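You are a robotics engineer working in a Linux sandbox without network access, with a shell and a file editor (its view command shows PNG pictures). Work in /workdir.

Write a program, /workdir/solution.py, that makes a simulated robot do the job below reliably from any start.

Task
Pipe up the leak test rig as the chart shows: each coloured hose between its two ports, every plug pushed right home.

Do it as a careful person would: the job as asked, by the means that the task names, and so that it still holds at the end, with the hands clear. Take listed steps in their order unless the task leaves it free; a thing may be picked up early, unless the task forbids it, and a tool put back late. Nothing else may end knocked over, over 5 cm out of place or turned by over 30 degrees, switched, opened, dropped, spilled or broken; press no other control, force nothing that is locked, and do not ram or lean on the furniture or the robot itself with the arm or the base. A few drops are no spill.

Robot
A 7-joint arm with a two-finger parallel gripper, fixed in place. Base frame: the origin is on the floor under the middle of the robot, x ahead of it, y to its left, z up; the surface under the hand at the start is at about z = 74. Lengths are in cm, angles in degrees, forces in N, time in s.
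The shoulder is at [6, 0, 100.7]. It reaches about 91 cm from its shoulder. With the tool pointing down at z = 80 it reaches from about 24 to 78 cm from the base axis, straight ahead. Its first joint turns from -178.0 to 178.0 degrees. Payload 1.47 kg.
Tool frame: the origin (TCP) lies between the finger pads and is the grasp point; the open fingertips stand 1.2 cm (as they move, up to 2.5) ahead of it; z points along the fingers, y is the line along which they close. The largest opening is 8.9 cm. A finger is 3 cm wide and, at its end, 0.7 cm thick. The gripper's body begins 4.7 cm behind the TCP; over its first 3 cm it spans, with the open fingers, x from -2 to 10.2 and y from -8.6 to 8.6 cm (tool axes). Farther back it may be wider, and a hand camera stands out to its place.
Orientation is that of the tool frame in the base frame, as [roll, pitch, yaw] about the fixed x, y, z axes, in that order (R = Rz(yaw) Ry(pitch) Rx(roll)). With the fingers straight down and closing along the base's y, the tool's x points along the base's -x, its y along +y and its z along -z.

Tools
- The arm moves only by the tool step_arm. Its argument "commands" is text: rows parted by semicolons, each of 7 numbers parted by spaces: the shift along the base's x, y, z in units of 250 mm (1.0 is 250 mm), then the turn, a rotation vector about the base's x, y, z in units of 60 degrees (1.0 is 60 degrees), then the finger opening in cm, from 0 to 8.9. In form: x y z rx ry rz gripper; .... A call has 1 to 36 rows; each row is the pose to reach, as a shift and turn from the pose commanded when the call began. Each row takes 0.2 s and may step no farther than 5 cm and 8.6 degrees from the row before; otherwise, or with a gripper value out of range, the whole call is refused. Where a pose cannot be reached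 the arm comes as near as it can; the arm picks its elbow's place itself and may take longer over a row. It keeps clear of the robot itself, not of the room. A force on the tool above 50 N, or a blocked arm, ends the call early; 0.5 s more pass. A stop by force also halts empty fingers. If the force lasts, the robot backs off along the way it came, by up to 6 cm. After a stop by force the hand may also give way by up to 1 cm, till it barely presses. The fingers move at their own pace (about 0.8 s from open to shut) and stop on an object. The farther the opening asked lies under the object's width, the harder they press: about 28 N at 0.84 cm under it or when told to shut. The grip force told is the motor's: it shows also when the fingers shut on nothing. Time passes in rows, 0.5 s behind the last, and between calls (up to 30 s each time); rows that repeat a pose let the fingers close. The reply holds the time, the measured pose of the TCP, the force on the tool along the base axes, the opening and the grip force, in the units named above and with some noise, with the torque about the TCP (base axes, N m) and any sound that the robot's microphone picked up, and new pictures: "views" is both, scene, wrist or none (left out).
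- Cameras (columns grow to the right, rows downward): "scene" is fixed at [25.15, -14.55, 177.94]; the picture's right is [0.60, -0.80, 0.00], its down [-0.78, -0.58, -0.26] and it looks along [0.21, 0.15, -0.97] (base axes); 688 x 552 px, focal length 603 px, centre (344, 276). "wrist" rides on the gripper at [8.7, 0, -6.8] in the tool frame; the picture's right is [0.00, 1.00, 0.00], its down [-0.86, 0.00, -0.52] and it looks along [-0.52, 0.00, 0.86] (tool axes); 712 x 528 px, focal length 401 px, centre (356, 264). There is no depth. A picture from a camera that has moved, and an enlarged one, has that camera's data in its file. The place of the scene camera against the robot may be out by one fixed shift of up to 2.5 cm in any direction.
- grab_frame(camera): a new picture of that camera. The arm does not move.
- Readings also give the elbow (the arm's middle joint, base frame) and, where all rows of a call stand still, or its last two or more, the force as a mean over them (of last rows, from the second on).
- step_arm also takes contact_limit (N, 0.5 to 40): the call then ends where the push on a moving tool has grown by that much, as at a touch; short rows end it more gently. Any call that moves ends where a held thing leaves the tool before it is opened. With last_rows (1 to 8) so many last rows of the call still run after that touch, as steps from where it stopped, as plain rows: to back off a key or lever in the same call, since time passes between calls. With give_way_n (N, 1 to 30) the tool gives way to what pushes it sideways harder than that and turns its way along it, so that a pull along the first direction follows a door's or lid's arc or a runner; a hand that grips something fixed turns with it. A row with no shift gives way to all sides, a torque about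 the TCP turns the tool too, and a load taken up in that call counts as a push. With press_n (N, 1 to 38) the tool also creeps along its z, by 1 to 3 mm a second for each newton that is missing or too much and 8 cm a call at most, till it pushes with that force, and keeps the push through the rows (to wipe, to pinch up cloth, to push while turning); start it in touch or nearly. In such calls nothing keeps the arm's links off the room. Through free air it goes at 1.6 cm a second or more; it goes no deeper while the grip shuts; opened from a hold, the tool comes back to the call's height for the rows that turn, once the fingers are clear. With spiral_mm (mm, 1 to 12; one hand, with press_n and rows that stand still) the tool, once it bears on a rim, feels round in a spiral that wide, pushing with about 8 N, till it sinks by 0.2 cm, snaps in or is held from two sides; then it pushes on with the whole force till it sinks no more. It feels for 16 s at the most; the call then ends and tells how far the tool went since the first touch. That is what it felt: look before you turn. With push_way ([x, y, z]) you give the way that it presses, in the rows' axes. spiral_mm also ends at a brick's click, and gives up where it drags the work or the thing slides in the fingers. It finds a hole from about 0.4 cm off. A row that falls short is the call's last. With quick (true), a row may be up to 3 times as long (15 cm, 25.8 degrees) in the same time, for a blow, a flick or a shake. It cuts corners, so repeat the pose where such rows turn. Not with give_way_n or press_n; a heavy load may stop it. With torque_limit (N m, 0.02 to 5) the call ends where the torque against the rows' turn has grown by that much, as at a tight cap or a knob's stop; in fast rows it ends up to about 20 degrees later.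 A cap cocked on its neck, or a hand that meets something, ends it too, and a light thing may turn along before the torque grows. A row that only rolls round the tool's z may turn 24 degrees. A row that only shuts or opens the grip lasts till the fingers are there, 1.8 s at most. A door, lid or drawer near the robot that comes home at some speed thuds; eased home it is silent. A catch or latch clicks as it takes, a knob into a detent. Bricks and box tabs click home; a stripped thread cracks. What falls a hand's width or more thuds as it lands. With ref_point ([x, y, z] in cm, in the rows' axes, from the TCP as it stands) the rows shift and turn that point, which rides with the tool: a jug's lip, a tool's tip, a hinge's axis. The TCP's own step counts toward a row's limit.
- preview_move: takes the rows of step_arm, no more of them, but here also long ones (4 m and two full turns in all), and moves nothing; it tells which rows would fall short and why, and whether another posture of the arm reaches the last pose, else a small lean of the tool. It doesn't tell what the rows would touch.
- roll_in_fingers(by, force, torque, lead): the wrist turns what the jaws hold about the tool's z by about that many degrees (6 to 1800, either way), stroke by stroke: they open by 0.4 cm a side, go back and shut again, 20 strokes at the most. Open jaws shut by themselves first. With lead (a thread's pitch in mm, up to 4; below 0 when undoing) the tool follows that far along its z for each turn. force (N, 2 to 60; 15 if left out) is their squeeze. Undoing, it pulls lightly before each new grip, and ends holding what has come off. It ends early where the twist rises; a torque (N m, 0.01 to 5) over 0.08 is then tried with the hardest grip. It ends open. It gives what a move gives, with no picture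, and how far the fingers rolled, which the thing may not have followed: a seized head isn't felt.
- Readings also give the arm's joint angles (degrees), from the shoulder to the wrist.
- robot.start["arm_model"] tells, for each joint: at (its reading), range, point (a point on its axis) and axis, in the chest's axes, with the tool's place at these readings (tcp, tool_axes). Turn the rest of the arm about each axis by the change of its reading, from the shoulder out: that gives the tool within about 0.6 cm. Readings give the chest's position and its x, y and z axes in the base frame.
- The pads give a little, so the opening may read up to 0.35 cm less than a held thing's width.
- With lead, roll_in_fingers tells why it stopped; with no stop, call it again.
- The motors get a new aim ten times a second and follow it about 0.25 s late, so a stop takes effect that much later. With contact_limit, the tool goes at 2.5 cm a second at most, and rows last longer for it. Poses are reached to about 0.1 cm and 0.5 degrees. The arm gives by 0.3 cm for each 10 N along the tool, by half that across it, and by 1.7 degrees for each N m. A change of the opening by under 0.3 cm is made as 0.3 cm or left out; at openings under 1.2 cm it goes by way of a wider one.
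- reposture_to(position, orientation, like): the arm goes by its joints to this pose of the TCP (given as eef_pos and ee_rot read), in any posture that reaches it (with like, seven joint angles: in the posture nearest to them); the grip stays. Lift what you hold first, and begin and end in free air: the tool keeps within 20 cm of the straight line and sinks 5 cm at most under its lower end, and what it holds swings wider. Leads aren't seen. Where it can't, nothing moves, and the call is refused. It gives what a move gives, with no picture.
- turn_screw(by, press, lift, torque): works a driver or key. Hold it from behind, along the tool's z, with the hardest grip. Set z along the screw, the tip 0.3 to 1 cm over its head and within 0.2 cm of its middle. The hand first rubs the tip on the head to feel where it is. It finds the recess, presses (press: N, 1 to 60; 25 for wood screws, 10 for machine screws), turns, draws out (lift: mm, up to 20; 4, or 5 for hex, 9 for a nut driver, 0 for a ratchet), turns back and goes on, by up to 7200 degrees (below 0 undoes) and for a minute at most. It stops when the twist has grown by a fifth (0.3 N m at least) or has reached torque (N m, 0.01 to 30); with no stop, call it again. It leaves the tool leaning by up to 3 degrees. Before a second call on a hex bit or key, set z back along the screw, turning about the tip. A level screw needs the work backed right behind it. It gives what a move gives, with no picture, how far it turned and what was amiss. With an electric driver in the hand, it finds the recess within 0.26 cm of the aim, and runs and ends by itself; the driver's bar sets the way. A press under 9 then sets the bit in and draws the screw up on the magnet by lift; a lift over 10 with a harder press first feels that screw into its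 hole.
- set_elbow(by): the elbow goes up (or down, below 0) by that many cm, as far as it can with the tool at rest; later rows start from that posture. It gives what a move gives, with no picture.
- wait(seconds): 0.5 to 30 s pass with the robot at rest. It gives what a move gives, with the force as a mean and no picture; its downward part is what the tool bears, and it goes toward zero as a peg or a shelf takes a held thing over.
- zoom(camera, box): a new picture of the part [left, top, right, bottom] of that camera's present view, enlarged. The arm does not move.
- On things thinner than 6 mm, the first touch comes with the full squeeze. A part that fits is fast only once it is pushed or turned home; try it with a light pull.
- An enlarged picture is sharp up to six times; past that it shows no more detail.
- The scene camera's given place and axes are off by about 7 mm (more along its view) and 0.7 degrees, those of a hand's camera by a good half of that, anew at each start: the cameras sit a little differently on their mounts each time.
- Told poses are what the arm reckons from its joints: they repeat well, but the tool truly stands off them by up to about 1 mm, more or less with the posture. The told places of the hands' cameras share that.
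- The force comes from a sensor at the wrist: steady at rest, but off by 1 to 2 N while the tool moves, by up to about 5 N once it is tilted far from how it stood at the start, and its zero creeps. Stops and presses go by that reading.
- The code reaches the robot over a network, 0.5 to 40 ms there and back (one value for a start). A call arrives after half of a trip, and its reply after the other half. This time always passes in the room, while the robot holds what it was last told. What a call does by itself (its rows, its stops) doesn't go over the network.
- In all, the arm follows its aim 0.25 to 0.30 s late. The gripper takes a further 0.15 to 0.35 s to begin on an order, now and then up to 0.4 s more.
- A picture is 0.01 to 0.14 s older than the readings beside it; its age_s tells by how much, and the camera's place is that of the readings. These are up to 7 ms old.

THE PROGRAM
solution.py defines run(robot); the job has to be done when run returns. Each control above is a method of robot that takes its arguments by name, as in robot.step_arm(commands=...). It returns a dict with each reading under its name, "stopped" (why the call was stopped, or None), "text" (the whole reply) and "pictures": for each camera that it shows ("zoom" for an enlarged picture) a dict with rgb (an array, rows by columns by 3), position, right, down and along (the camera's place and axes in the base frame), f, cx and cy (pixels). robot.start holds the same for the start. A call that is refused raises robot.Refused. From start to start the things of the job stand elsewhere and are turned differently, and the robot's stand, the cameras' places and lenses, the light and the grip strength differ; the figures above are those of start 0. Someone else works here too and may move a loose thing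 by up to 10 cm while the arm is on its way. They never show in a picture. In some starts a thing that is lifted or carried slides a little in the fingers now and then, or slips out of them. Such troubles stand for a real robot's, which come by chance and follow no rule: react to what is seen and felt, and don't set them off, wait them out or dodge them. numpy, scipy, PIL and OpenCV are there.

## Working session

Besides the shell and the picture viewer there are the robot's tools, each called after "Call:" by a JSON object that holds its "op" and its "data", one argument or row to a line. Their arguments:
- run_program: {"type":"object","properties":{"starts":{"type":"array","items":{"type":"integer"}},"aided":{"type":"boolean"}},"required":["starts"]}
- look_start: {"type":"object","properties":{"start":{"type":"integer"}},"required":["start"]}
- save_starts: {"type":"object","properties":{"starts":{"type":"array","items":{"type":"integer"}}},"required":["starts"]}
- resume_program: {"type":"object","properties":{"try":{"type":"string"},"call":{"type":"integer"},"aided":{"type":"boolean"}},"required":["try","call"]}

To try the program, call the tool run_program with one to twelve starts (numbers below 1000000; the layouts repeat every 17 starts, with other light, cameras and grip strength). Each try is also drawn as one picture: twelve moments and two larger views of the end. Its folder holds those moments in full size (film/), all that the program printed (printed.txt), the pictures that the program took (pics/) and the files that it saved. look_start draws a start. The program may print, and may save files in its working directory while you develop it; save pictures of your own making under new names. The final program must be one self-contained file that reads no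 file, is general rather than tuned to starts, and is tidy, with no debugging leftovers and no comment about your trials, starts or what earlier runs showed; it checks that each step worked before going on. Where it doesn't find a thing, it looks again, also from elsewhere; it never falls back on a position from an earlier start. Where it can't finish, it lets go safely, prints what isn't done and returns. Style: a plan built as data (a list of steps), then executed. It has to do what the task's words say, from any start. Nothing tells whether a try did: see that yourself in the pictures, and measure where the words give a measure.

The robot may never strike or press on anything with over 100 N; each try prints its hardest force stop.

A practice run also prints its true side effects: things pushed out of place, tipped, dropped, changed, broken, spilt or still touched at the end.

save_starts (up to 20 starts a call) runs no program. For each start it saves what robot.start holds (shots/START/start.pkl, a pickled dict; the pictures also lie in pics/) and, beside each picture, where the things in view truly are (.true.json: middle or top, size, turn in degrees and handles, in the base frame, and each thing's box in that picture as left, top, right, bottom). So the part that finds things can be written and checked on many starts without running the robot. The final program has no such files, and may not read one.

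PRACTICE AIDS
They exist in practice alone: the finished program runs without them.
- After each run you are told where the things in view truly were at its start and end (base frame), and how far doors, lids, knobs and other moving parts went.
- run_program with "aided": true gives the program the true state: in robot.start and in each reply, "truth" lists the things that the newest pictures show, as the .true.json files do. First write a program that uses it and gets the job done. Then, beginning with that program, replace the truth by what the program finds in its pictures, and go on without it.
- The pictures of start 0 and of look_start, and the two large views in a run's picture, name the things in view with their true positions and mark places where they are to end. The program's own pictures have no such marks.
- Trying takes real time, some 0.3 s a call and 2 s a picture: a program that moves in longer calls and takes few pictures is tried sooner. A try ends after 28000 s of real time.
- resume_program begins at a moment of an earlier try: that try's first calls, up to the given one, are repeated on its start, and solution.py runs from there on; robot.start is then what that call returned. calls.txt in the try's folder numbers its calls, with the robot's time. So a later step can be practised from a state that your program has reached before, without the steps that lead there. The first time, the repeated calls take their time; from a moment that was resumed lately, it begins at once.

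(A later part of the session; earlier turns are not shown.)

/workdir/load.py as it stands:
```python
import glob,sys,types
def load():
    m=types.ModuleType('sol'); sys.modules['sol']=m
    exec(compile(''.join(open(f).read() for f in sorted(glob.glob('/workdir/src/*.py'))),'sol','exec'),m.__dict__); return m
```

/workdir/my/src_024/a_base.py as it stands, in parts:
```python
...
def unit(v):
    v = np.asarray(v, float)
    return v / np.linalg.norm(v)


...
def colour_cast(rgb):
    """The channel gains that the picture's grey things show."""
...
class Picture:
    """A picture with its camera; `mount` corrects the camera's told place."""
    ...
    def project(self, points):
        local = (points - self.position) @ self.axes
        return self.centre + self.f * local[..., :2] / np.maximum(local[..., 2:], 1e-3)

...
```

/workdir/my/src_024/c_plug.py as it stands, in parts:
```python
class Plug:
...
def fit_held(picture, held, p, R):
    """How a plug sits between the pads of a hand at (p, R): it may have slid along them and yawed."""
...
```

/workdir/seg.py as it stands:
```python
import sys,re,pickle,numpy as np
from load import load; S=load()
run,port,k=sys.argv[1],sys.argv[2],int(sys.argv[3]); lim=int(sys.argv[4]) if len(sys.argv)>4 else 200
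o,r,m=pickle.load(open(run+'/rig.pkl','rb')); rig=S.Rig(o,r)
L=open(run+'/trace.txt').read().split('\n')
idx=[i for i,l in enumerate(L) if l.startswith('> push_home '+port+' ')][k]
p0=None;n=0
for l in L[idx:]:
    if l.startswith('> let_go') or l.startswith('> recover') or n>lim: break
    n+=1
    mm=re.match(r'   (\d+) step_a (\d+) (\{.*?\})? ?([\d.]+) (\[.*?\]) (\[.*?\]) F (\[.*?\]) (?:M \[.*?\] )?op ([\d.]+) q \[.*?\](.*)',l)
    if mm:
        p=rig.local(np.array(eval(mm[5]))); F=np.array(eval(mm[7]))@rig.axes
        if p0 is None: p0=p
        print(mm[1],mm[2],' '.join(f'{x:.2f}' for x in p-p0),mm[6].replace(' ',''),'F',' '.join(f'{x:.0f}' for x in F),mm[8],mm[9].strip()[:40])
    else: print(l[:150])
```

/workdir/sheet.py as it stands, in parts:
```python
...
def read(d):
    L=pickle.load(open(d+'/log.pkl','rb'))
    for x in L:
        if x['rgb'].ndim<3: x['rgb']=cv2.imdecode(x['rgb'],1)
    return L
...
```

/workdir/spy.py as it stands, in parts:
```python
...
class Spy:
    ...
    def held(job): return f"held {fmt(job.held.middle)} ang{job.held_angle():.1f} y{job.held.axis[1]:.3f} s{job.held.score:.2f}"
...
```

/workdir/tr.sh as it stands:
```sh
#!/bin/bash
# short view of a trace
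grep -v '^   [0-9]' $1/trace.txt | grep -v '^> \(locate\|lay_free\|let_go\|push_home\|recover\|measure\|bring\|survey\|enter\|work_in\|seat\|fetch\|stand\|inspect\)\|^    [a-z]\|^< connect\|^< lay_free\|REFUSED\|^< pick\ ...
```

View /workdir/my/sheet.png

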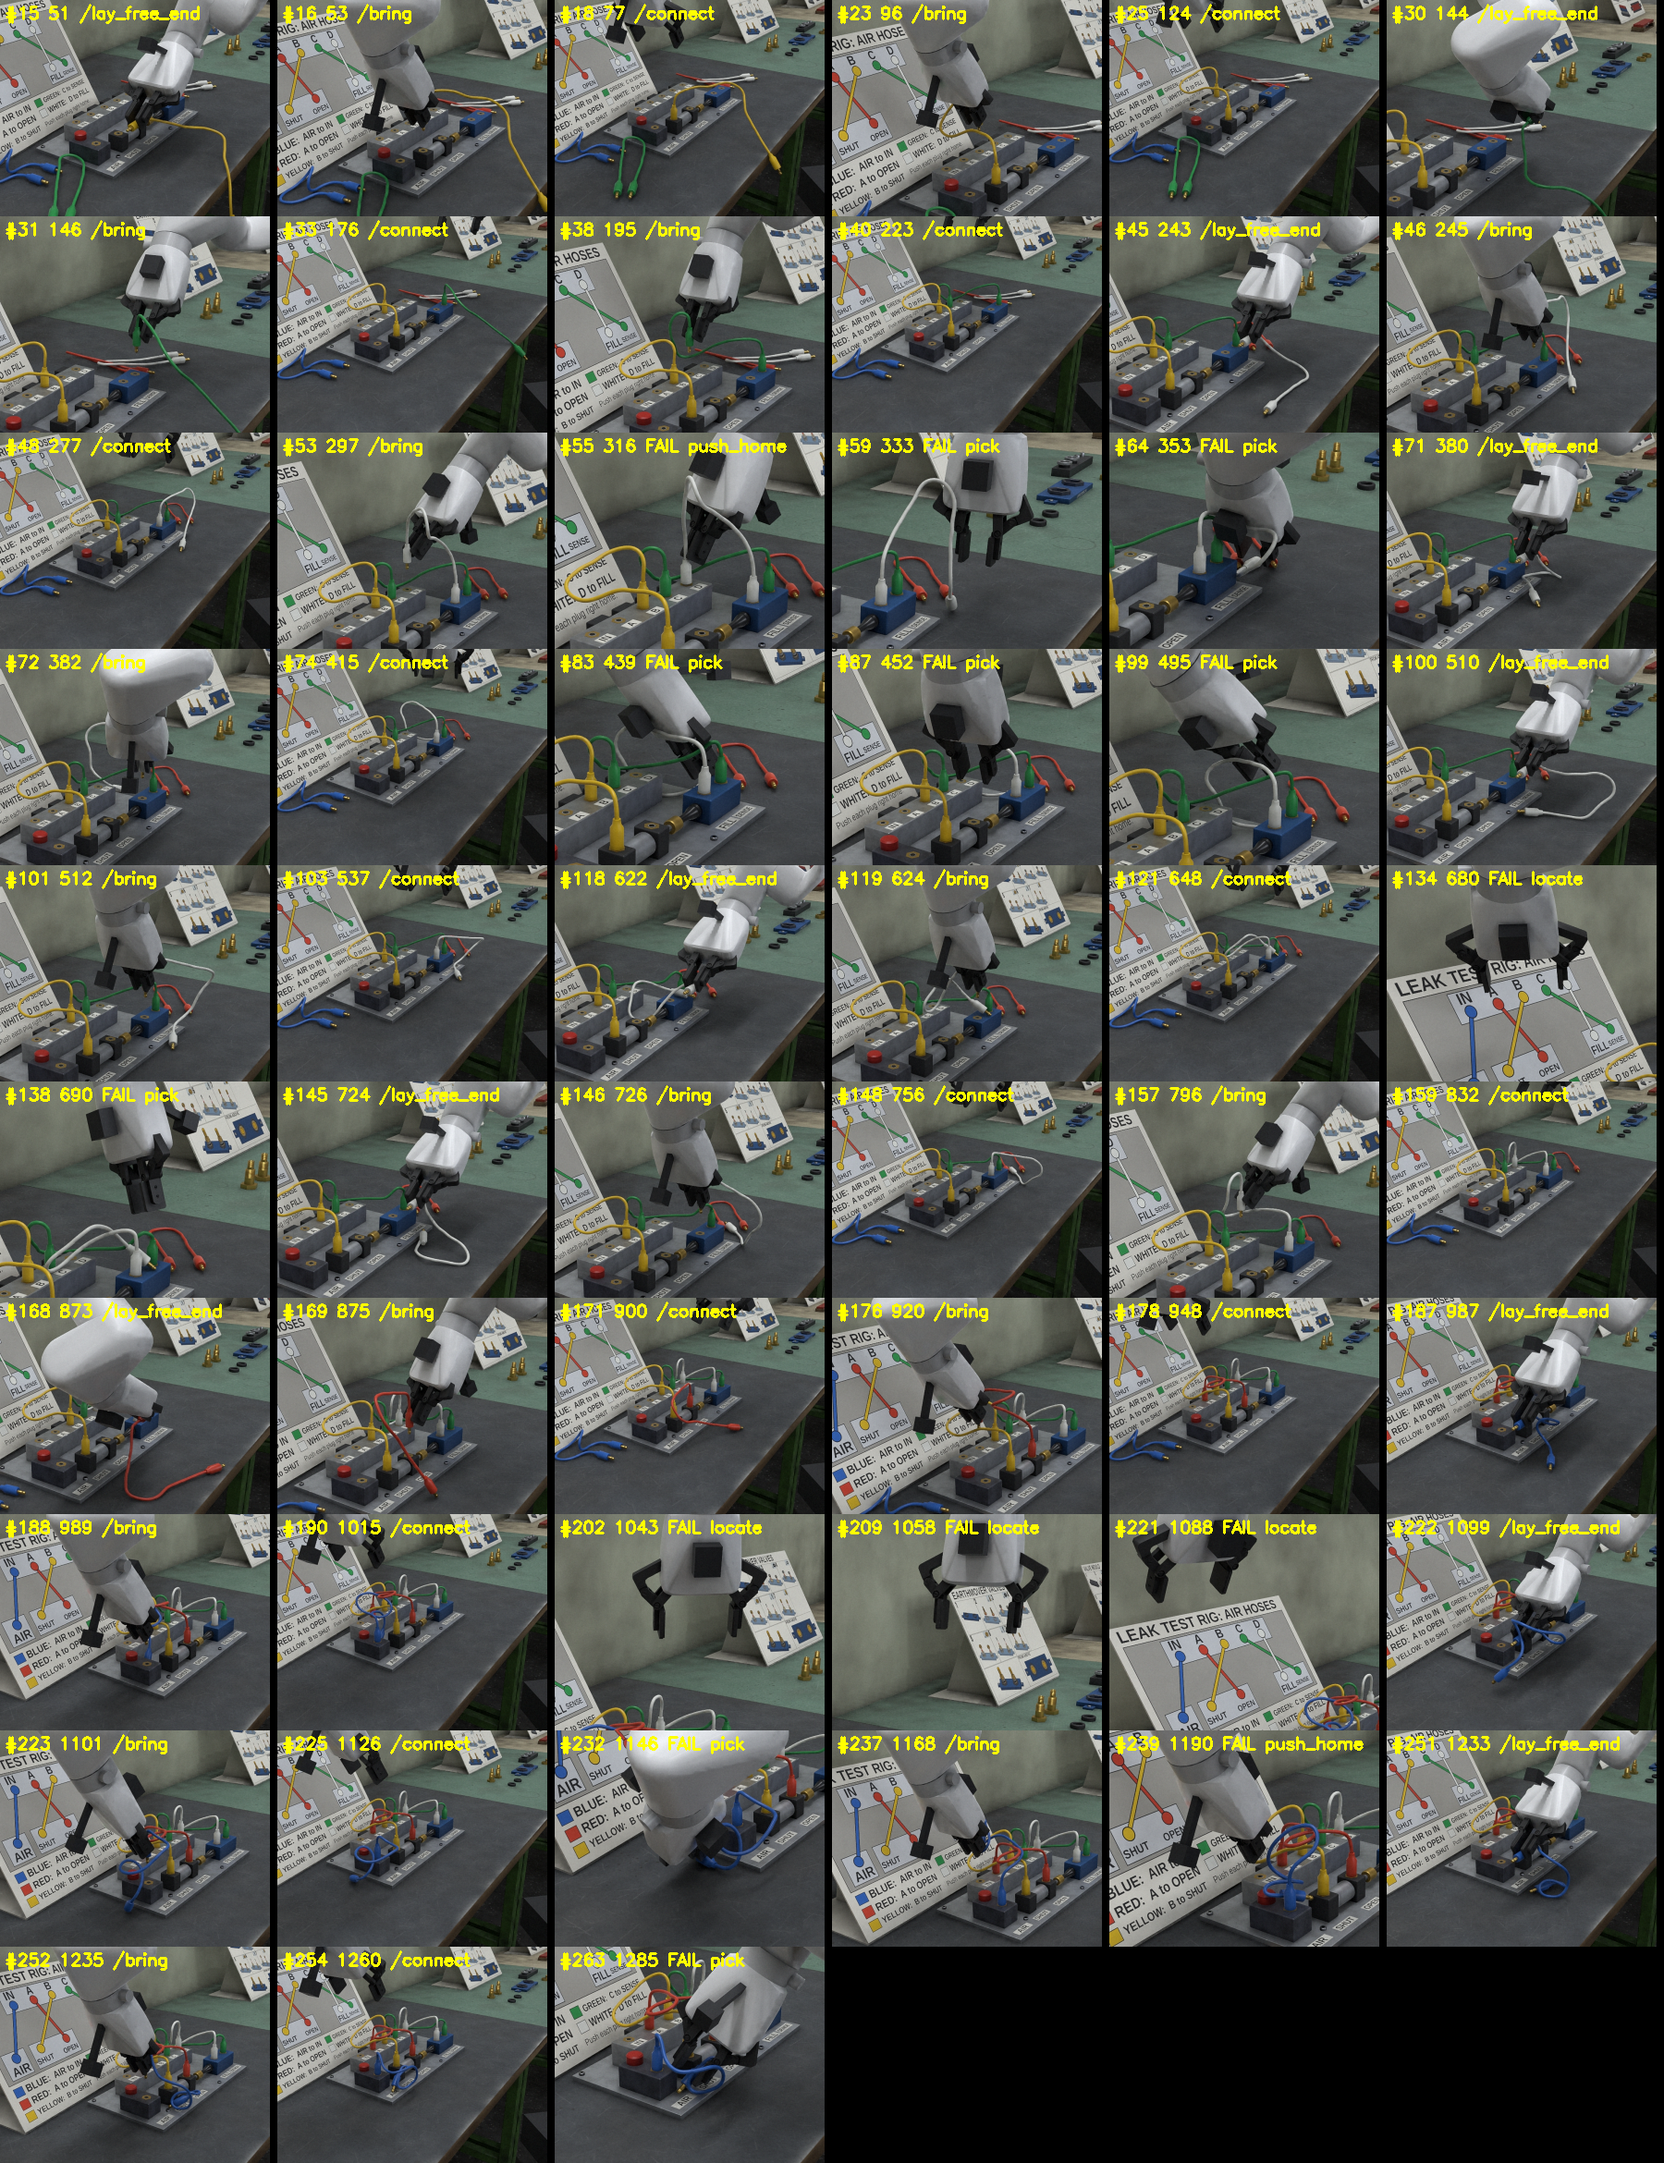

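```bash
cd /workdir; python seg.py runs/025_start8 D 0 30 | cut -c1-110; python seg.py runs/025_start16 OPEN 0 200 | cut -c1-130 | (head -4; echo ...; tail -22)
```

```text
> push_home D -65.147341052782 
> measure_hold held [-0.33 -0.00 3.30] ang44.1 y0.000 s0.00
   298 pic#54 zoom wrist
< measure_hold held [-0.34 -0.05 3.30] ang44.1 y-0.052 s3.65 err[0.11 -0.11 0.03] yaw84 tilt3/4 prior err[0.07
299 5 0.00 0.00 0.00 [176,44,-68] F 0 -0 0 1.48 
> enter -65.147341052782 
300 1 -0.01 0.04 -0.31 [176,44,-68] F 0 -1 1 1.48 
301 1 0.02 0.02 -0.56 [176,44,-68] F 1 -2 2 1.48 
302 1 0.04 -0.04 -0.70 [176,44,-68] F 1 -1 4 1.48 
303 1 0.06 -0.06 -0.81 [176,44,-68] F 1 -1 6 1.48 
304 1 0.07 -0.08 -1.16 [177,44,-68] F 1 1 7 1.48 
305 1 0.09 -0.13 -1.25 [177,45,-67] F 1 -0 11 1.48 
306 1 0.11 -0.11 -1.35 [177,45,-67] F 1 -3 16 1.48 
< enter sunk 0.45>0.97 n7
> work_in -65.147341052782 0.45207300915311066 
307 1 0.11 -0.08 -1.37 [176,45,-68] F 1 -0 17 1.48 
308 1 0.11 -0.06 -1.39 [176,44,-68] F 1 -2 20 1.48 
309 1 0.11 -0.08 -1.41 [176,45,-68] F 0 -1 20 1.48 
310 1 0.16 -0.11 -1.58 [176,44,-68] F 2 0 17 1.48 
< work_in 1.26 n4
> seat -65.147341052782 
311 1 0.16 -0.08 -1.57 [176,43,-68] F 1 1 8 1.48 
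312 1 0.16 -0.06 -1.55 [175,43,-68] F 0 2 0 1.48 
313 1 0.11 -0.18 -1.52 [175,43,-69] F -0 -1 3 2.05 
314 4 -0.44 0.07 0.28 [-180,30,-65] F 0 -0 0 2.05 
315 1 -0.36 0.09 0.40 [-180,30,-65] F 1 -1 3 0.45 
! seat the plug fell out of the bore
! push_home the plug fell out of the bore
   316 pic#55 zoom scene
> push_home OPEN -65.10468645901878 
> measure_hold held [-0.21 0.00 3.01] ang44.1 y0.000 s0.00
   162 pic#34 zoom wrist
< measure_hold held [-0.21 -0.02 3.01] ang44.1 y-0.017 s3.40 err[0.01 0.32 -0.11] yaw92 tilt1/21 prior err[-0.01 0.31 -0.11] yaw12
...
```

```bash
cd /workdir; python seg.py runs/025_start4 AIR 0 200 | cut -c1-130 | (head -4; echo ...; tail -22);  python seg.py runs/025_start15 SHUT 0 200 | cut -c1-130 | (head -4; echo ...; tail -22)
```

```text
> push_home AIR -84.71462556907251 
> measure_hold held [-0.32 -0.00 3.20] ang44.0 y0.000 s0.00
   35 pic#13 zoom wrist
< measure_hold held [-0.32 -0.06 3.20] ang44.0 y-0.070 s3.64 err[0.06 0.21 -0.01] yaw78 tilt4/3 prior err[-0.01 0.20 -0.01] yaw24 
...
> push_home SHUT -124.95310736590122 
> measure_hold held [-0.80 0.00 2.99] ang31.8 y0.000 s0.00
   325 pic#67 zoom wrist
< measure_hold held [-0.80 0.02 2.99] ang31.8 y0.017 s3.79 err[0.06 0.11 -0.10] yaw-71 tilt1/6 prior err[0.07 0.10 -0.10] yaw-108 
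...
```

```bash
cd /workdir; python seg.py runs/025_start16 OPEN 0 300 | cut -c1-130 | tail -24; python seg.py runs/025_start4 AIR 0 200 | cut -c1-130 | tail -24;  python seg.py runs/025_start15 SHUT 0 200 | cut -c1-130 | tail -24; for s in 16 4 15 10 3; do ./tr.sh runs/025_start$s 600 | grep '!' | cut -c1-520; done
```

```text
> enter -65.10468645901878 
164 1 -0.01 0.03 -0.27 [178,44,-66] F -3 0 1 1.48 
165 1 -0.01 0.01 -0.57 [178,44,-66] F -3 0 1 1.48 
166 1 -0.04 0.01 -0.63 [178,44,-66] F -3 -1 6 1.48 
167 1 -0.09 0.02 -0.67 [179,44,-66] F -4 -0 9 1.48 
168 1 -0.32 0.08 -0.82 [179,45,-66] F -6 2 13 1.48 
169 1 -0.47 0.13 -0.95 [179,45,-65] F -6 3 14 1.48 
170 1 -0.71 0.21 -1.18 [179,45,-65] F -7 2 16 1.48 
< enter sunk 0.36>0.85 n7
> work_in -65.10468645901878 0.3562364920599066 
171 1 -0.54 0.20 -1.40 [179,50,-66] F -6 2 21 1.48 
172 1 -0.42 0.22 -1.42 [178,51,-66] F -6 2 22 1.48 
173 1 -0.41 0.21 -1.43 [178,50,-66] F -6 2 21 1.48 
174 1 -0.40 0.22 -1.42 [178,50,-66] F -5 4 19 1.48 
< work_in 0.86 n4
> seat -65.10468645901878 
175 1 -0.39 0.25 -1.41 [177,50,-67] F -4 -0 12 1.48 
176 1 -0.36 0.09 -1.39 [177,50,-68] F -3 1 2 1.48 
177 1 -0.32 0.20 -1.38 [177,50,-68] F -3 0 2 2.08 
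178 4 -0.86 0.18 0.53 [-180,30,-65] F -2 -0 1 2.08 
179 1 -0.85 0.18 0.53 [-180,30,-65] F -2 -0 1 0.0 
! seat the plug fell out of the bore
! push_home the plug fell out of the bore
   180 pic#35 zoom scene
85 1 -0.19 -0.35 0.50 [175,44,-89] F -0 0 -0 1.48 
86 2 0.42 0.17 -0.22 [174,44,-89] F -0 0 0 1.48 
87 1 0.42 0.15 -0.49 [174,44,-89] F -0 0 -0 1.48 
88 1 0.36 0.20 -0.64 [174,44,-89] F -0 -0 5 1.48 
89 1 0.29 0.25 -0.71 [174,45,-88] F -2 1 9 1.48 
90 1 0.16 0.37 -0.82 [174,46,-88] F -3 2 15 1.48 
91 1 -0.05 0.47 -0.96 [175,46,-88] F -4 3 15 1.48 
< enter sunk 0.26>0.52 n55
> work_in -84.71462556907251 0.2556961869719032 
92 1 -0.14 0.27 -1.22 [178,50,-85] F -5 4 17 1.48 
93 1 -0.15 0.24 -1.27 [179,50,-85] F -6 2 20 1.48 
94 1 -0.11 0.21 -1.26 [179,51,-85] F -6 4 19 1.48 
95 1 -0.04 0.20 -1.28 [179,51,-85] F -4 3 20 1.48 
96 1 -0.12 0.19 -1.24 [179,48,-85] F -3 4 13 1.48 
< work_in 0.67 n5
> seat -84.71462556907251 
97 1 -0.08 0.11 -1.21 [179,48,-85] F -1 1 4 1.48 
98 1 -0.06 0.01 -1.13 [179,47,-85] F -0 0 -0 1.48 
99 1 -0.08 0.10 -1.10 [179,47,-85] F -1 0 -0 2.09 
100 4 -0.61 0.43 0.41 [180,30,-85] F -0 0 0 2.09 
101 1 -0.59 0.38 0.40 [180,30,-85] F -0 0 0 0.0 
! seat the plug fell out of the bore
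! push_home the plug fell out of the bore
   102 pic#14 zoom scene
355 1 0.03 0.04 0.47 [-179,32,-124] F -1 -1 -0 1.48 
356 2 -0.24 0.21 -0.38 [-179,32,-124] F -1 -0 0 1.48 
357 1 -0.23 0.18 -0.70 [-179,32,-124] F -1 -1 0 1.48 
358 1 -0.22 0.25 -0.78 [-179,32,-124] F -1 0 2 1.48 
359 1 -0.26 0.37 -0.86 [-179,32,-124] F -1 -1 9 1.48 
360 1 -0.29 0.47 -0.93 [-179,33,-124] F -0 2 13 1.48 
361 1 -0.32 0.66 -1.07 [-179,33,-124] F -1 3 14 1.48 
362 1 -0.40 0.78 -1.25 [-179,33,-124] F -0 4 14 1.48 
< enter sunk 0.39>0.75 n36
> work_in -124.95310736590122 0.3886521673623804 
363 1 -0.28 0.74 -1.51 [179,38,-125] F -1 6 18 1.48 
364 1 -0.28 0.71 -1.62 [179,39,-125] F -1 5 19 1.48 
365 1 -0.25 0.64 -1.63 [179,39,-126] F -2 5 20 1.48 
366 1 -0.25 0.59 -1.63 [179,38,-125] F -1 5 18 1.48 
< work_in 0.91 n4
> seat -124.95310736590122 
367 1 -0.24 0.58 -1.62 [179,37,-125] F -2 1 9 1.48 
368 1 -0.17 0.44 -1.60 [180,37,-125] F -1 -1 0 1.48 
369 1 -0.16 0.43 -1.60 [180,37,-125] F -1 -1 0 2.07 
370 4 -0.28 0.95 0.28 [180,30,-125] F -0 -0 -0 2.07 
371 1 -0.27 0.95 0.29 [180,30,-125] F -1 -1 0 0.0 
! seat the plug fell out of the bore
! push_home the plug fell out of the bore
   372 pic#68 zoom scene
OPEN:; red [22.3 -9.3 0.9] az-79 dip1 s0.96 | red [26.3 -8.5 0.9] az-80 dip1 s0.94; pick a75 r0 k0 cost1.5; f0.1/1.00; f0.1/1.00; > put_down None ; red [20.2 -22.1 0.9] az-48 dip1 s1.00 | red [25.2 -9.0 0.9] az-11 dip5 s1.00; pick a42 r0 k0 cost1.3; f0.0/1.00; f0.1/1.00; lean -20; [-0.21 -0.02 3.01] ang44.1 y-0.017 s3.40 err[0.01 0.32 -0.11] T21; enter 0.36>0.85 n7; in 0.86 n4; ! seat the plug fell out of the bore
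AIR:; blue [-22.3 -18.6 0.9] az-105 dip-0 s1.00 | blue [-26.3 -17.5 0.9] az-105 dip0 s1.00; pick a42 r10 k0 cost4.0; f0.0/1.00; f0.0/1.00; lean -40; [-0.32 -0.06 3.20] ang44.0 y-0.070 s3.64 err[0.06 0.21 -0.01] T3; enter 0.26>0.52 n55; in 0.67 n5; ! seat the plug fell out of the bore
SENSE:; green [-32.7 -12.5 0.9] az-37 dip0 s0.85 | green [-33.3 -14.0 0.9] az-27 dip1 s0.85; pick a90 r0 k-12 op1.6 sh2.9 cost6.3; f0.0/0.86; f0.0/0.98; ! pick the plug slipped out; ! fetch the plug slipped out
D:; white [10.5 -18.7 1.2] az-154 dip19 s0.90; pick a36 r-45 k0 cost2.2; f0.1/1.00; f0.0/0.76; ! pick something is under the fingers; ! fetch something is under the fingers
OPEN:; red [23.7 -7.6 1.5] az-105 dip5 s1.00 | red [29.1 -7.7 1.5] az-99 dip3 s1.00; pick a75 r32 k0 cost1.4; f0.2/0.84; f0.3/1.00; ! pick the fingers did not shut on the plug alone; ! fetch the fingers did not shut on the plug alone
A:; red [-2.0 -15.8 3.0] az-6 dip11 s0.74; pick a30 r0 k0 cost10.3; f3.9/0.77; f1.8/0.87; ! pick the fingers did not shut on the plug alone; ! fetch the fingers did not shut on the plug alone
SHUT:; yellow [-43.6 -6.6 1.1] az-68 dip-0 s1.00 | yellow [-39.8 -5.1 1.1] az-68 dip1 s1.00; pick a120 r20 k0 cost4.4; f0.0/1.00; f0.4/0.97; > put_down None ; yellow [-41.7 -13.6 0.9] az-149 dip8 s0.87 | yellow [-41.9 -11.4 0.7] az-173 dip0 s0.85; pick a90 r0 k0 op1.6 sh2.9 cost6.3; f0.1/0.90; f0.1/0.87; ! pick the plug slipped out; ! fetch the plug slipped out
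SHUT:; yellow [-42.2 -11.2 0.8] az-174 dip3 s1.00 | yellow [-41.1 -13.9 0.9] az-143 dip7 s0.99; pick a30 r-20 k0 op2.3 cost9.4; f0.0/1.00; f0.0/0.98; lean -80; [-0.80 0.02 2.99] ang31.8 y0.017 s3.79 err[0.06 0.11 -0.10] T6; enter 0.39>0.75 n36; in 0.91 n4; ! seat the plug fell out of the bore
SHUT:; yellow [-8.8 -10.3 5.5] az-98 dip40 s0.97; pick a30 r15 k0 cost3.6; f0.0/0.97; f0.2/0.97; ! pick the fingers did not shut on the plug alone; ! fetch the fingers did not shut on the plug alone
SHUT:; yellow [2.5 5.1 1.0] az4 dip3 s0.93; ! fetch the plug cannot be reached
B:; ! locate no loose yellow plug was found; ! fetch no loose yellow plug was found
B:; yellow [-7.1 -7.4 3.2] az-40 dip64 s0.76; ! fetch the plug cannot be reached
OPEN:; red [17.9 -19.4 0.9] az-77 dip0 s1.00 | red [13.8 -20.5 0.9] az-79 dip4 s1.00; pick a42 r0 k0 cost5.3; f0.0/1.00; f0.0/1.00; ! pick the fingers did not shut on the plug alone; ! fetch the fingers did not shut on the plug alone; > put_down None 
IN:; blue [-4.4 -15.8 1.0] az7 dip4 s0.92; pick a42 r0 k0 cost8.6; f0.0/0.99; f0.0/0.99; ! pick the fingers did not shut on the plug alone; ! fetch the fingers did not shut on the plug alone
```

```bash
cd /workdir; cat sheet.py; python - <<'E'
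import pickle
L=pickle.load(open('runs/025_start6/log.pkl','rb'))
print([(i,d['tag']) for i,d in enumerate(L) if d['cam']=='scene'])
E
```

```text
import sys,pickle,cv2,numpy as np
def read(d):
    L=pickle.load(open(d+'/log.pkl','rb'))
    for x in L:
        if x['rgb'].ndim<3: x['rgb']=cv2.imdecode(x['rgb'],1)
    return L
def sheet(ims,out,cols=4,w=500):
    T=[]
    for im,tag in ims:
        h=int(w*0.78); s=min(w/im.shape[1],h/im.shape[0]); x=cv2.resize(im,None,fx=s,fy=s,interpolation=cv2.INTER_AREA)
        t=np.zeros((h,w,3),np.uint8); t[:x.shape[0],:x.shape[1]]=x[:h,:w]; cv2.putText(t,str(tag),(5,20),0,0.6,(0,255,255),2); T.append(t)
    while len(T)%cols: T.append(np.zeros_like(T[0]))
    cv2.imwrite(out,np.vstack([np.hstack(T[i:i+cols]) for i in range(0,len(T),cols)]))
if __name__=='__main__':
    L=read(sys.argv[1]); a=sys.argv[2] if len(sys.argv)>2 else 'all'
    idx=range(len(L)) if a=='all' else [i for i,x in enumerate(L) if x.get('cam')=='scene'] if a=='scene' else [i for i,x in enumerate(L) if a[1:] in x['tag']] if a[0]=='=' else eval(a)
    cols=int(sys.argv[3]) if len(sys.argv)>3 else 4; w=int(sys.argv[4]) if len(sys.argv)>4 else 450
    sheet([(L[i]['rgb'][...,::-1].copy(),f"#{i} {L[i]['tag']}") for i in idx],'my/sheet.png',cols,w)
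[(10, '32 /lay_free_end'), (11, '34 /bring'), (13, '58 /connect'), (16, '74 /lay_free_end'), (17, '76 /bring'), (19, '106 /connect'), (24, '123 FAIL pick'), (33, '165 /bring'), (35, '331 FAIL push_home'), (40, '356 /bring'), (42, '393 /connect'), (47, '411 /lay_free_end'), (48, '413 /bring'), (50, '439 /connect'), (55, '458 /bring'), (57, '490 /connect'), (62, '508 /lay_free_end'), (63, '510 /bring'), (65, '540 /connect'), (70, '556 FAIL pick'), (75, '576 FAIL pick'), (80, '597 FAIL put_down'), (81, '600 FAIL put_down'), (82, '618 /lay_free_end'), (83, '620 /bring'), (85, '666 /connect'), (90, '684 FAIL put_down'), (97, '715 /lay_free_end'), (98, '717 /bring'), (100, '762 FAIL push_home'), (105, '787 /lay_free_end'), (106, '789 /bring'), (108, '832 FAIL push_home'), (113, '857 /lay_free_end'), (114, '859 /bring'), (116, '904 FAIL push_home'), (121, '931 /lay_free_end'), (122, '933 /bring'), (124, '1060 FAIL push_home'), (128, '1075 FAIL pick'), (132, '1088 FAIL pick'), (141, '1129 /lay_free_end'), (142, '1131 /bring'), (144, '1349 FAIL push_home'), (148, '1364 FAIL pick')]
```

```bash
cd /workdir; python sheet.py runs/025_start6 "[13,33,34,65,70,75,80,81,82,85,90,97,98,100,105,108]" 4 400
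```

```text
(no output)
```

View /workdir/my/sheet.png

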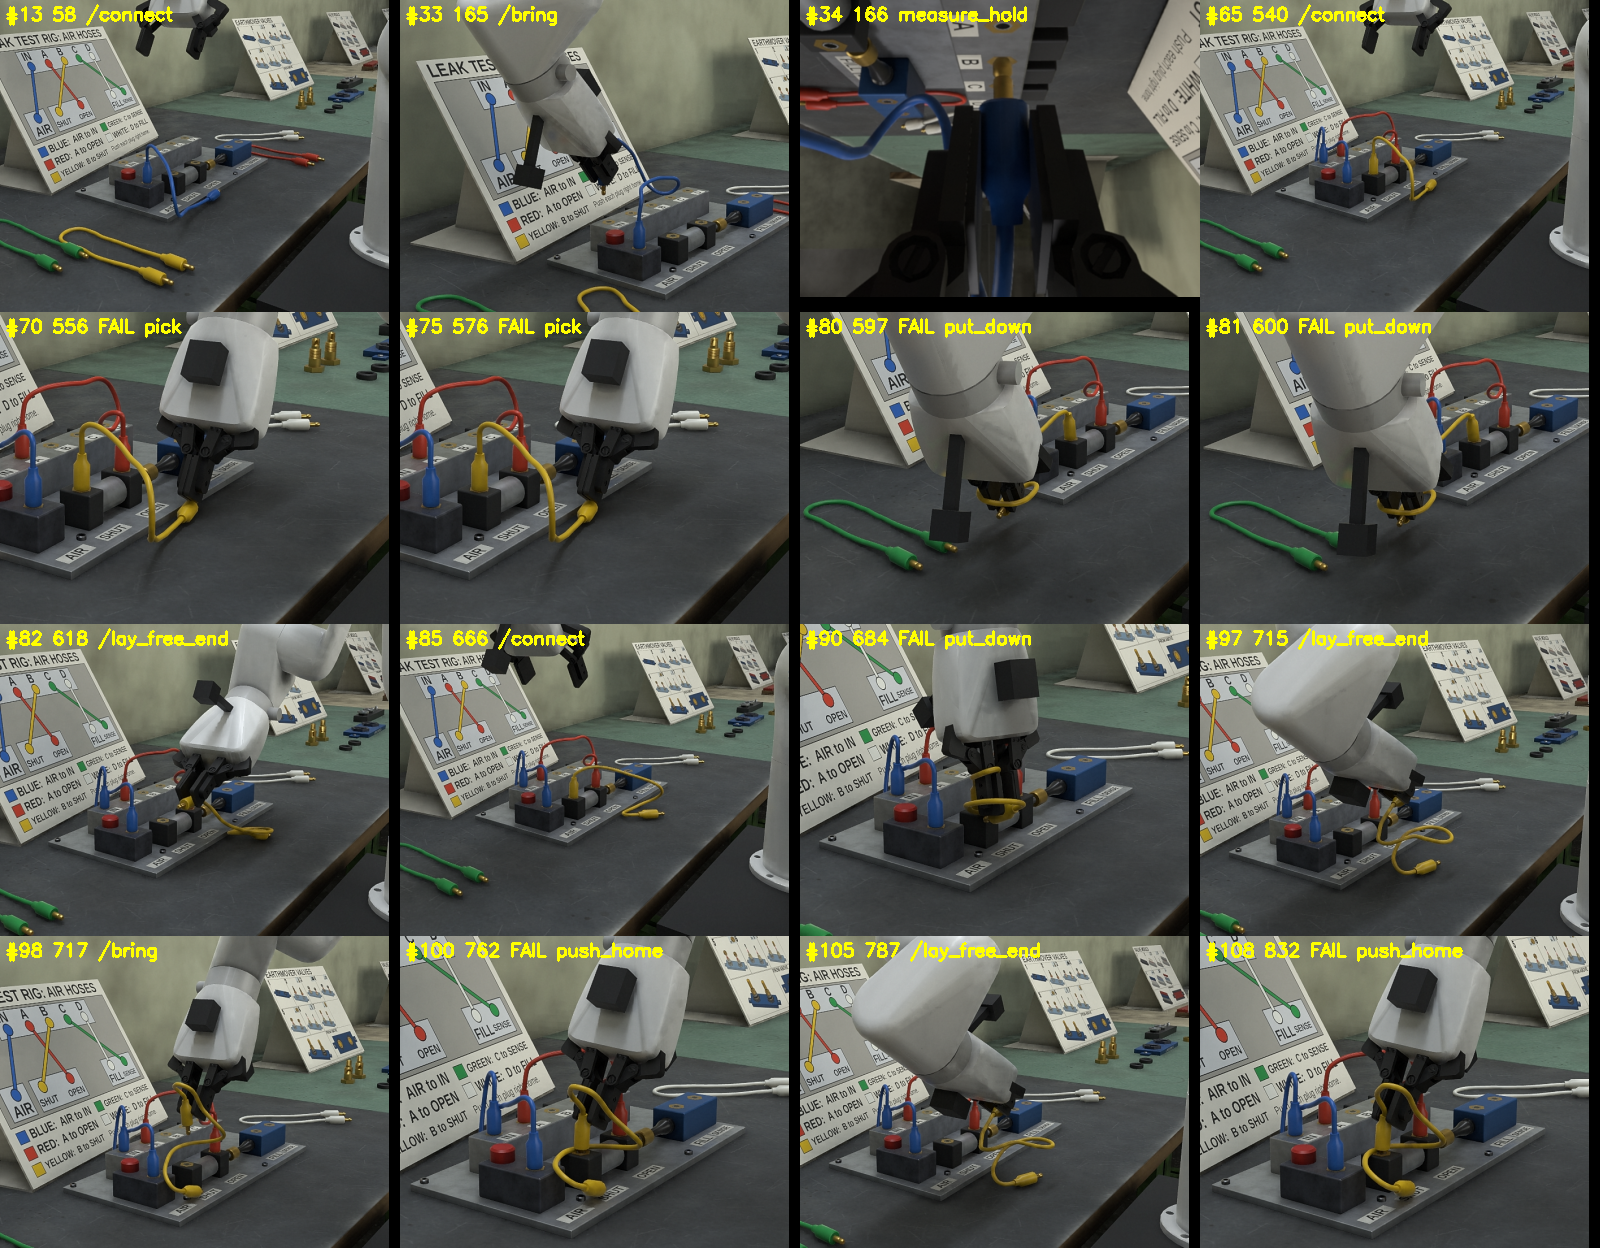

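```bash
cd /workdir; cat t13.py | head -40; python - <<'E'
import pickle
L=pickle.load(open('runs/025_start6/log.pkl','rb'))
d=L[34]; print({k:v for k,v in d.items() if k not in('rgb','truth')}); print([t for t in d['truth'] if 'blue' in t['name']])
E
```

```text
import sys,re,pickle,numpy as np,glob
from load import load; S=load()
rows=[]
for run in sys.argv[1:]:
    o,r,m=pickle.load(open(run+'/rig.pkl','rb')); side=None
    for l in open(run+'/trace.txt'):
        if l.startswith('> push_home'): port=l.split()[2]; side=float(l.split()[3])
        if l.startswith('> pick'): pk=l.split()[2:5]
        if l.startswith('> unplug'): pk=['unplug']
        if l.startswith('< measure_hold'):
            g=re.search(r'held \[(.*?)\] ang(\S+) y(\S+) s(\S+) err\[(.*?)\] yaw\S+ tilt\d+/(\d+)',l)
            if not g: continue
            err=np.array(g[5].split(),float); e=[err@S.heading(side),err@S.heading(side+90),err[2]]; ang,y,sc,tilt=map(float,(g[2],g[3],g[4],g[6]))
        if l.startswith('< enter'):
            g=re.search(r'sunk (\S+) off\[(.*?)\] n(\d+)',l); off=np.array(g[2].split(),float)
            f=[off@S.heading(side-r),off@S.heading(side-r+90)]
            print(run[5:],f'{port:5}',f'lean{S.wrap(side-r):5.0f} ang{ang:3.0f} y{y:6.2f} sc{sc:4.1f} T{tilt:2.0f} err',np.round(e,2),'off',np.round(f,2),'n',g[3],' '.join(pk))
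            rows.append((*e,*f))
print(np.mean(rows,0).round(3),np.std(rows,0).round(3))
{'position': array([50.38, 15.81, 87.2 ]), 'right': array([ 1.0e+00, -8.0e-04, -2.4e-03]), 'down': array([ 0.0019, -0.3516,  0.9362]), 'along': array([-0.0016, -0.9362, -0.3515]), 'f': 705.3, 'cx': 356.0, 'cy': 112.6, 'age_s': 0.034, 'tag': '166 measure_hold', 'cam': 'wrist', 'key': 'zoom', 'eef': [50.43, 4.87, 87.17], 'rot': [-180.0, 38.3, 90.0], 'opening': 1.51}
[{'name': 'blue air hose', 'centre': [46.0, 0.8, 85.2], 'corners': [[41.7, 7.6, 81.4], [44.0, -4.6, 83.7], [45.1, -5.0, 82.1], [50.4, 3.7, 87.3]], 'top_z': 90.2}, {'name': 'blue hose plug', 'centre': [50.4, 3.8, 85.1], 'size': [1.5, 1.5, 4.8], 'yaw': 94.0, 'tilt': 2, 'foot_top_z': [82.7, 87.6]}, {'name': 'blue hose plug', 'centre': [41.7, 7.6, 79.2], 'size': [1.5, 1.5, 4.8], 'yaw': -169.0, 'tilt': 0, 'foot_top_z': [76.8, 81.6]}]
```

```bash
cd /workdir; cat > t17.py <<'E'
import re,pickle,glob,numpy as np,cv2
from scipy.spatial.transform import Rotation
out=[]
for run in sorted(glob.glob('runs/01[2-9]_*')+glob.glob('runs/02[045]_*')):
    try: L=pickle.load(open(run+'/log.pkl','rb')); o,r,m=pickle.load(open(run+'/rig.pkl','rb'))
    except Exception as e: continue
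    T=open(run+'/trace.txt').read().split('\n'); col=None
    for i,l in enumerate(T):
        if l.startswith('> connect'): col=l.split()[2]
        if l.startswith('> measure_hold'):
            g=re.search(r'held \[(.*?)\] ang(\S+)',l); k=re.search(r'pic#(\d+)',T[i+1])
            if not(g and k): continue
            d=L[int(k[1])]
            tt=[t for t in d.get('truth') or [] if t['name']==col+' hose plug']
            if not tt: continue
            p=np.array(d['eef']); R=Rotation.from_euler('xyz',d['rot'],degrees=True).as_matrix()
            mid=np.array(g[1].split(),float); t=min(tt,key=lambda t:np.linalg.norm(t['centre']-p-R@mid))
            if np.linalg.norm(t['centre']-p-R@mid)>2: continue
            prev=[x for x in L[:int(k[1])] if x['cam']=='wrist' and x['key']=='wrist']
            out.append(dict(run=run[5:],n=int(k[1]),d={a:b for a,b in d.items() if a!='truth'},mount=m,colour=col,p=p,R=R,mid=mid,ang=float(g[2]),true=(t['centre']-p)@R,tilt=t['tilt'],prev=prev[-1]['rgb'],old=T[i+2]))
pickle.dump(out,open('my/held.pkl','wb')); print(len(out)); print(np.bincount([int(x['tilt']) for x in out]))
E
python t17.py; python - <<'E'
import pickle,cv2,numpy as np
from sheet import sheet
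D=pickle.load(open('/workdir/my/held.pkl','rb'))
big=[x for x in D if x['tilt']>=9][:12]+[x for x in D if x['tilt']<=1][::14][:6]
ims=[]
for x in big:
    im=cv2.imdecode(x['d']['rgb'],1)[...,::-1]; im=(255*(im/255.)**0.6).astype(np.uint8)
    ims.append((cv2.resize(im[60:460,256:456],None,fx=1.5,fy=1.5),f"T{x['tilt']} a{x['ang']:.0f}"))
T=[]
for im,tag in ims:
    im=im.copy(); cv2.putText(im,tag,(5,20),0,0.6,(0,255,255),2); T.append(im)
while len(T)%6: T.append(T[0]*0)
cv2.imwrite('/workdir/my/a.png',np.vstack([np.hstack(T[i:i+6]) for i in range(0,len(T),6)]))
E
```

```text
388
[26 91 72 56 32 20 25 20 15  4  2 10  3  0  1  2  1  1  1  0  0  2  0  0
  0  0  0  2  0  0  0  0  0  0  0  0  1  0  1]
```

View /workdir/my/a.png

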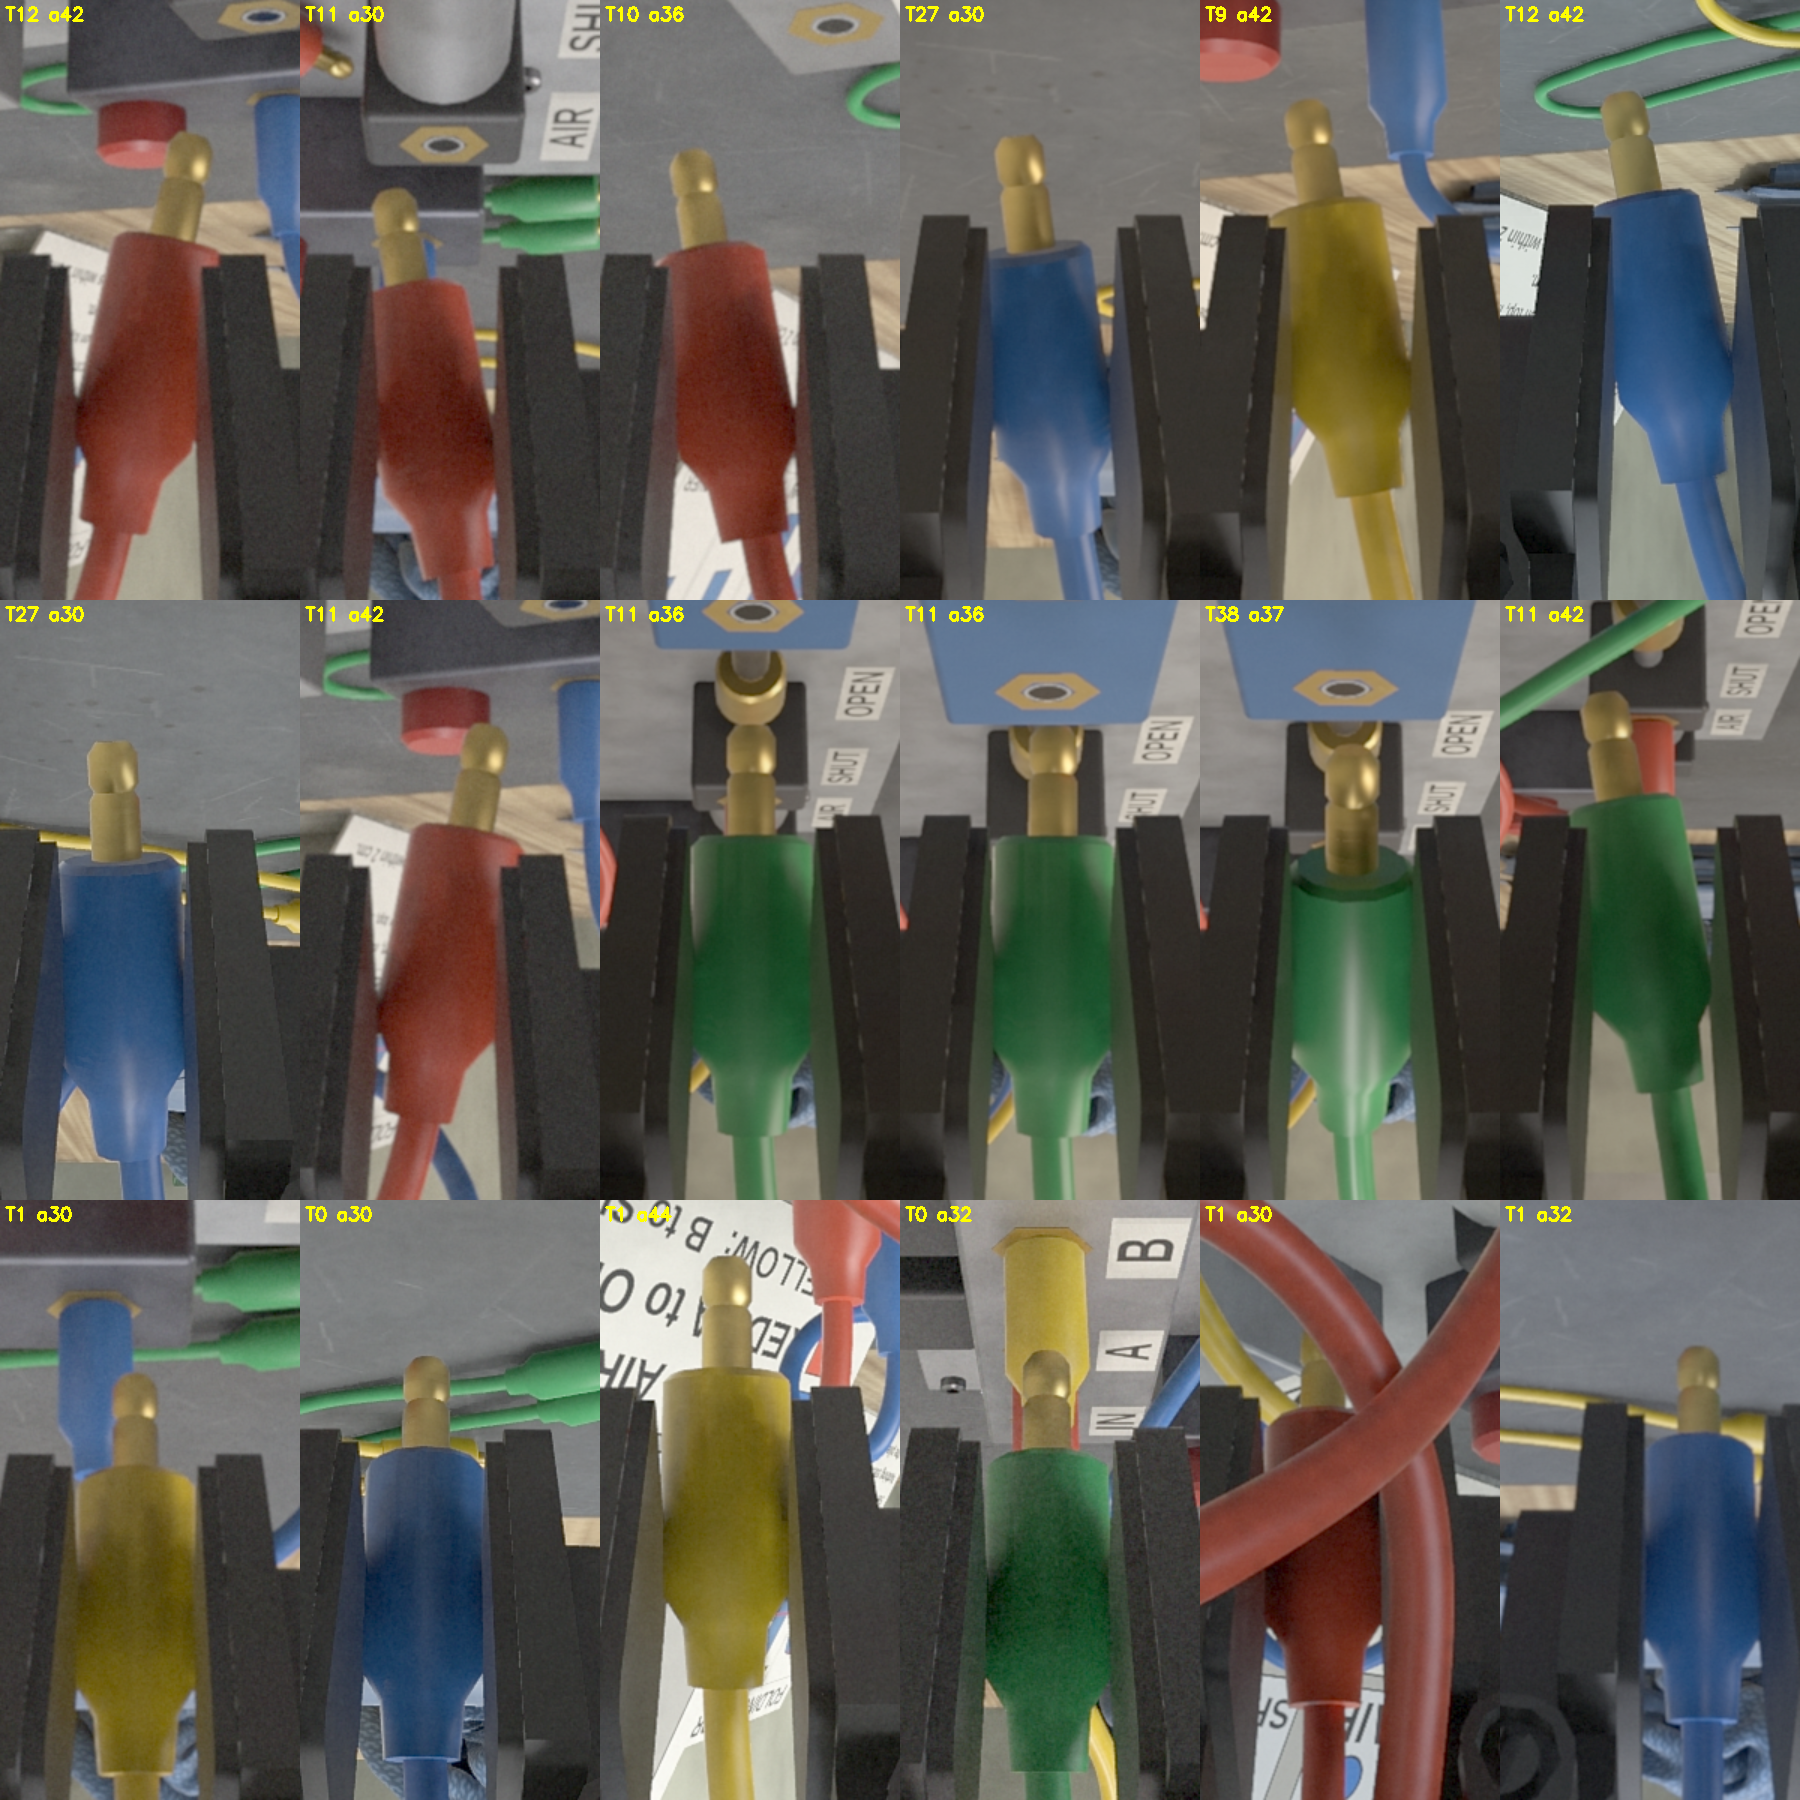

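```bash
cd /workdir; cat > t18.py <<'E'
import pickle,cv2,numpy as np,re
from load import load; S=load()
D=pickle.load(open('my/held.pkl','rb'))
def pic(x):
    d=dict(x['d']); d['rgb']=cv2.imdecode(d['rgb'],1)
    return S.Picture(d,x['mount'],S.colour_cast(cv2.imdecode(x['prev'],1)))
if __name__=='__main__':
  T=[]
  for ang in (30,32,38,44):
    acc=[]
    for x in D:
        if x['tilt']>1 or abs(x['ang']-ang)>1: continue
        P=pic(x); a=np.radians(x['ang']); h=S.Plug(x['colour'],x['mid'],[np.sin(a),0,np.cos(a)])
        f=S.fit_held(P,h,x['p'],x['R'])
        if f.score<3.3: continue
        m=x['p']+x['R']@f.middle; ax=x['R']@f.axis; y=S.unit(np.cross(ax,m-P.position))
        s,t=np.meshgrid(np.arange(2.8,-3.6,-0.00625),np.arange(-1.1,1.1,0.00625),indexing='ij')
        uv=P.project(m+s[...,None]*ax+t[...,None]*y).astype(np.float32)
        im=cv2.remap(np.sqrt(P.image),uv[...,0],uv[...,1],cv2.INTER_LINEAR)
        g=np.sqrt((cv2.Sobel(im,cv2.CV_32F,1,0)**2+cv2.Sobel(im,cv2.CV_32F,0,1)**2).sum(2))
        acc.append(np.minimum(g,3))
    print(ang,len(acc))
    g=np.mean(acc,0); g=cv2.cvtColor((255*g/g.max()).astype(np.uint8),cv2.COLOR_GRAY2BGR)
    for s in np.arange(-3.5,2.8,0.5):
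        r=int((2.8-s)/0.00625); g[r,::6]=(0,255,255); cv2.putText(g,f'{s:.1f}',(0,r-2),0,0.45,(0,255,255))
    for t in (-.75,-.5,-.25,.25,.5,.75): g[::8,int((t+1.1)/0.00625)]=(0,0,255)
    T.append(g)
  cv2.imwrite('my/a.png',np.hstack(T))
E
python t18.py
```

```text
30 11
32 33
38 23
44 7
```

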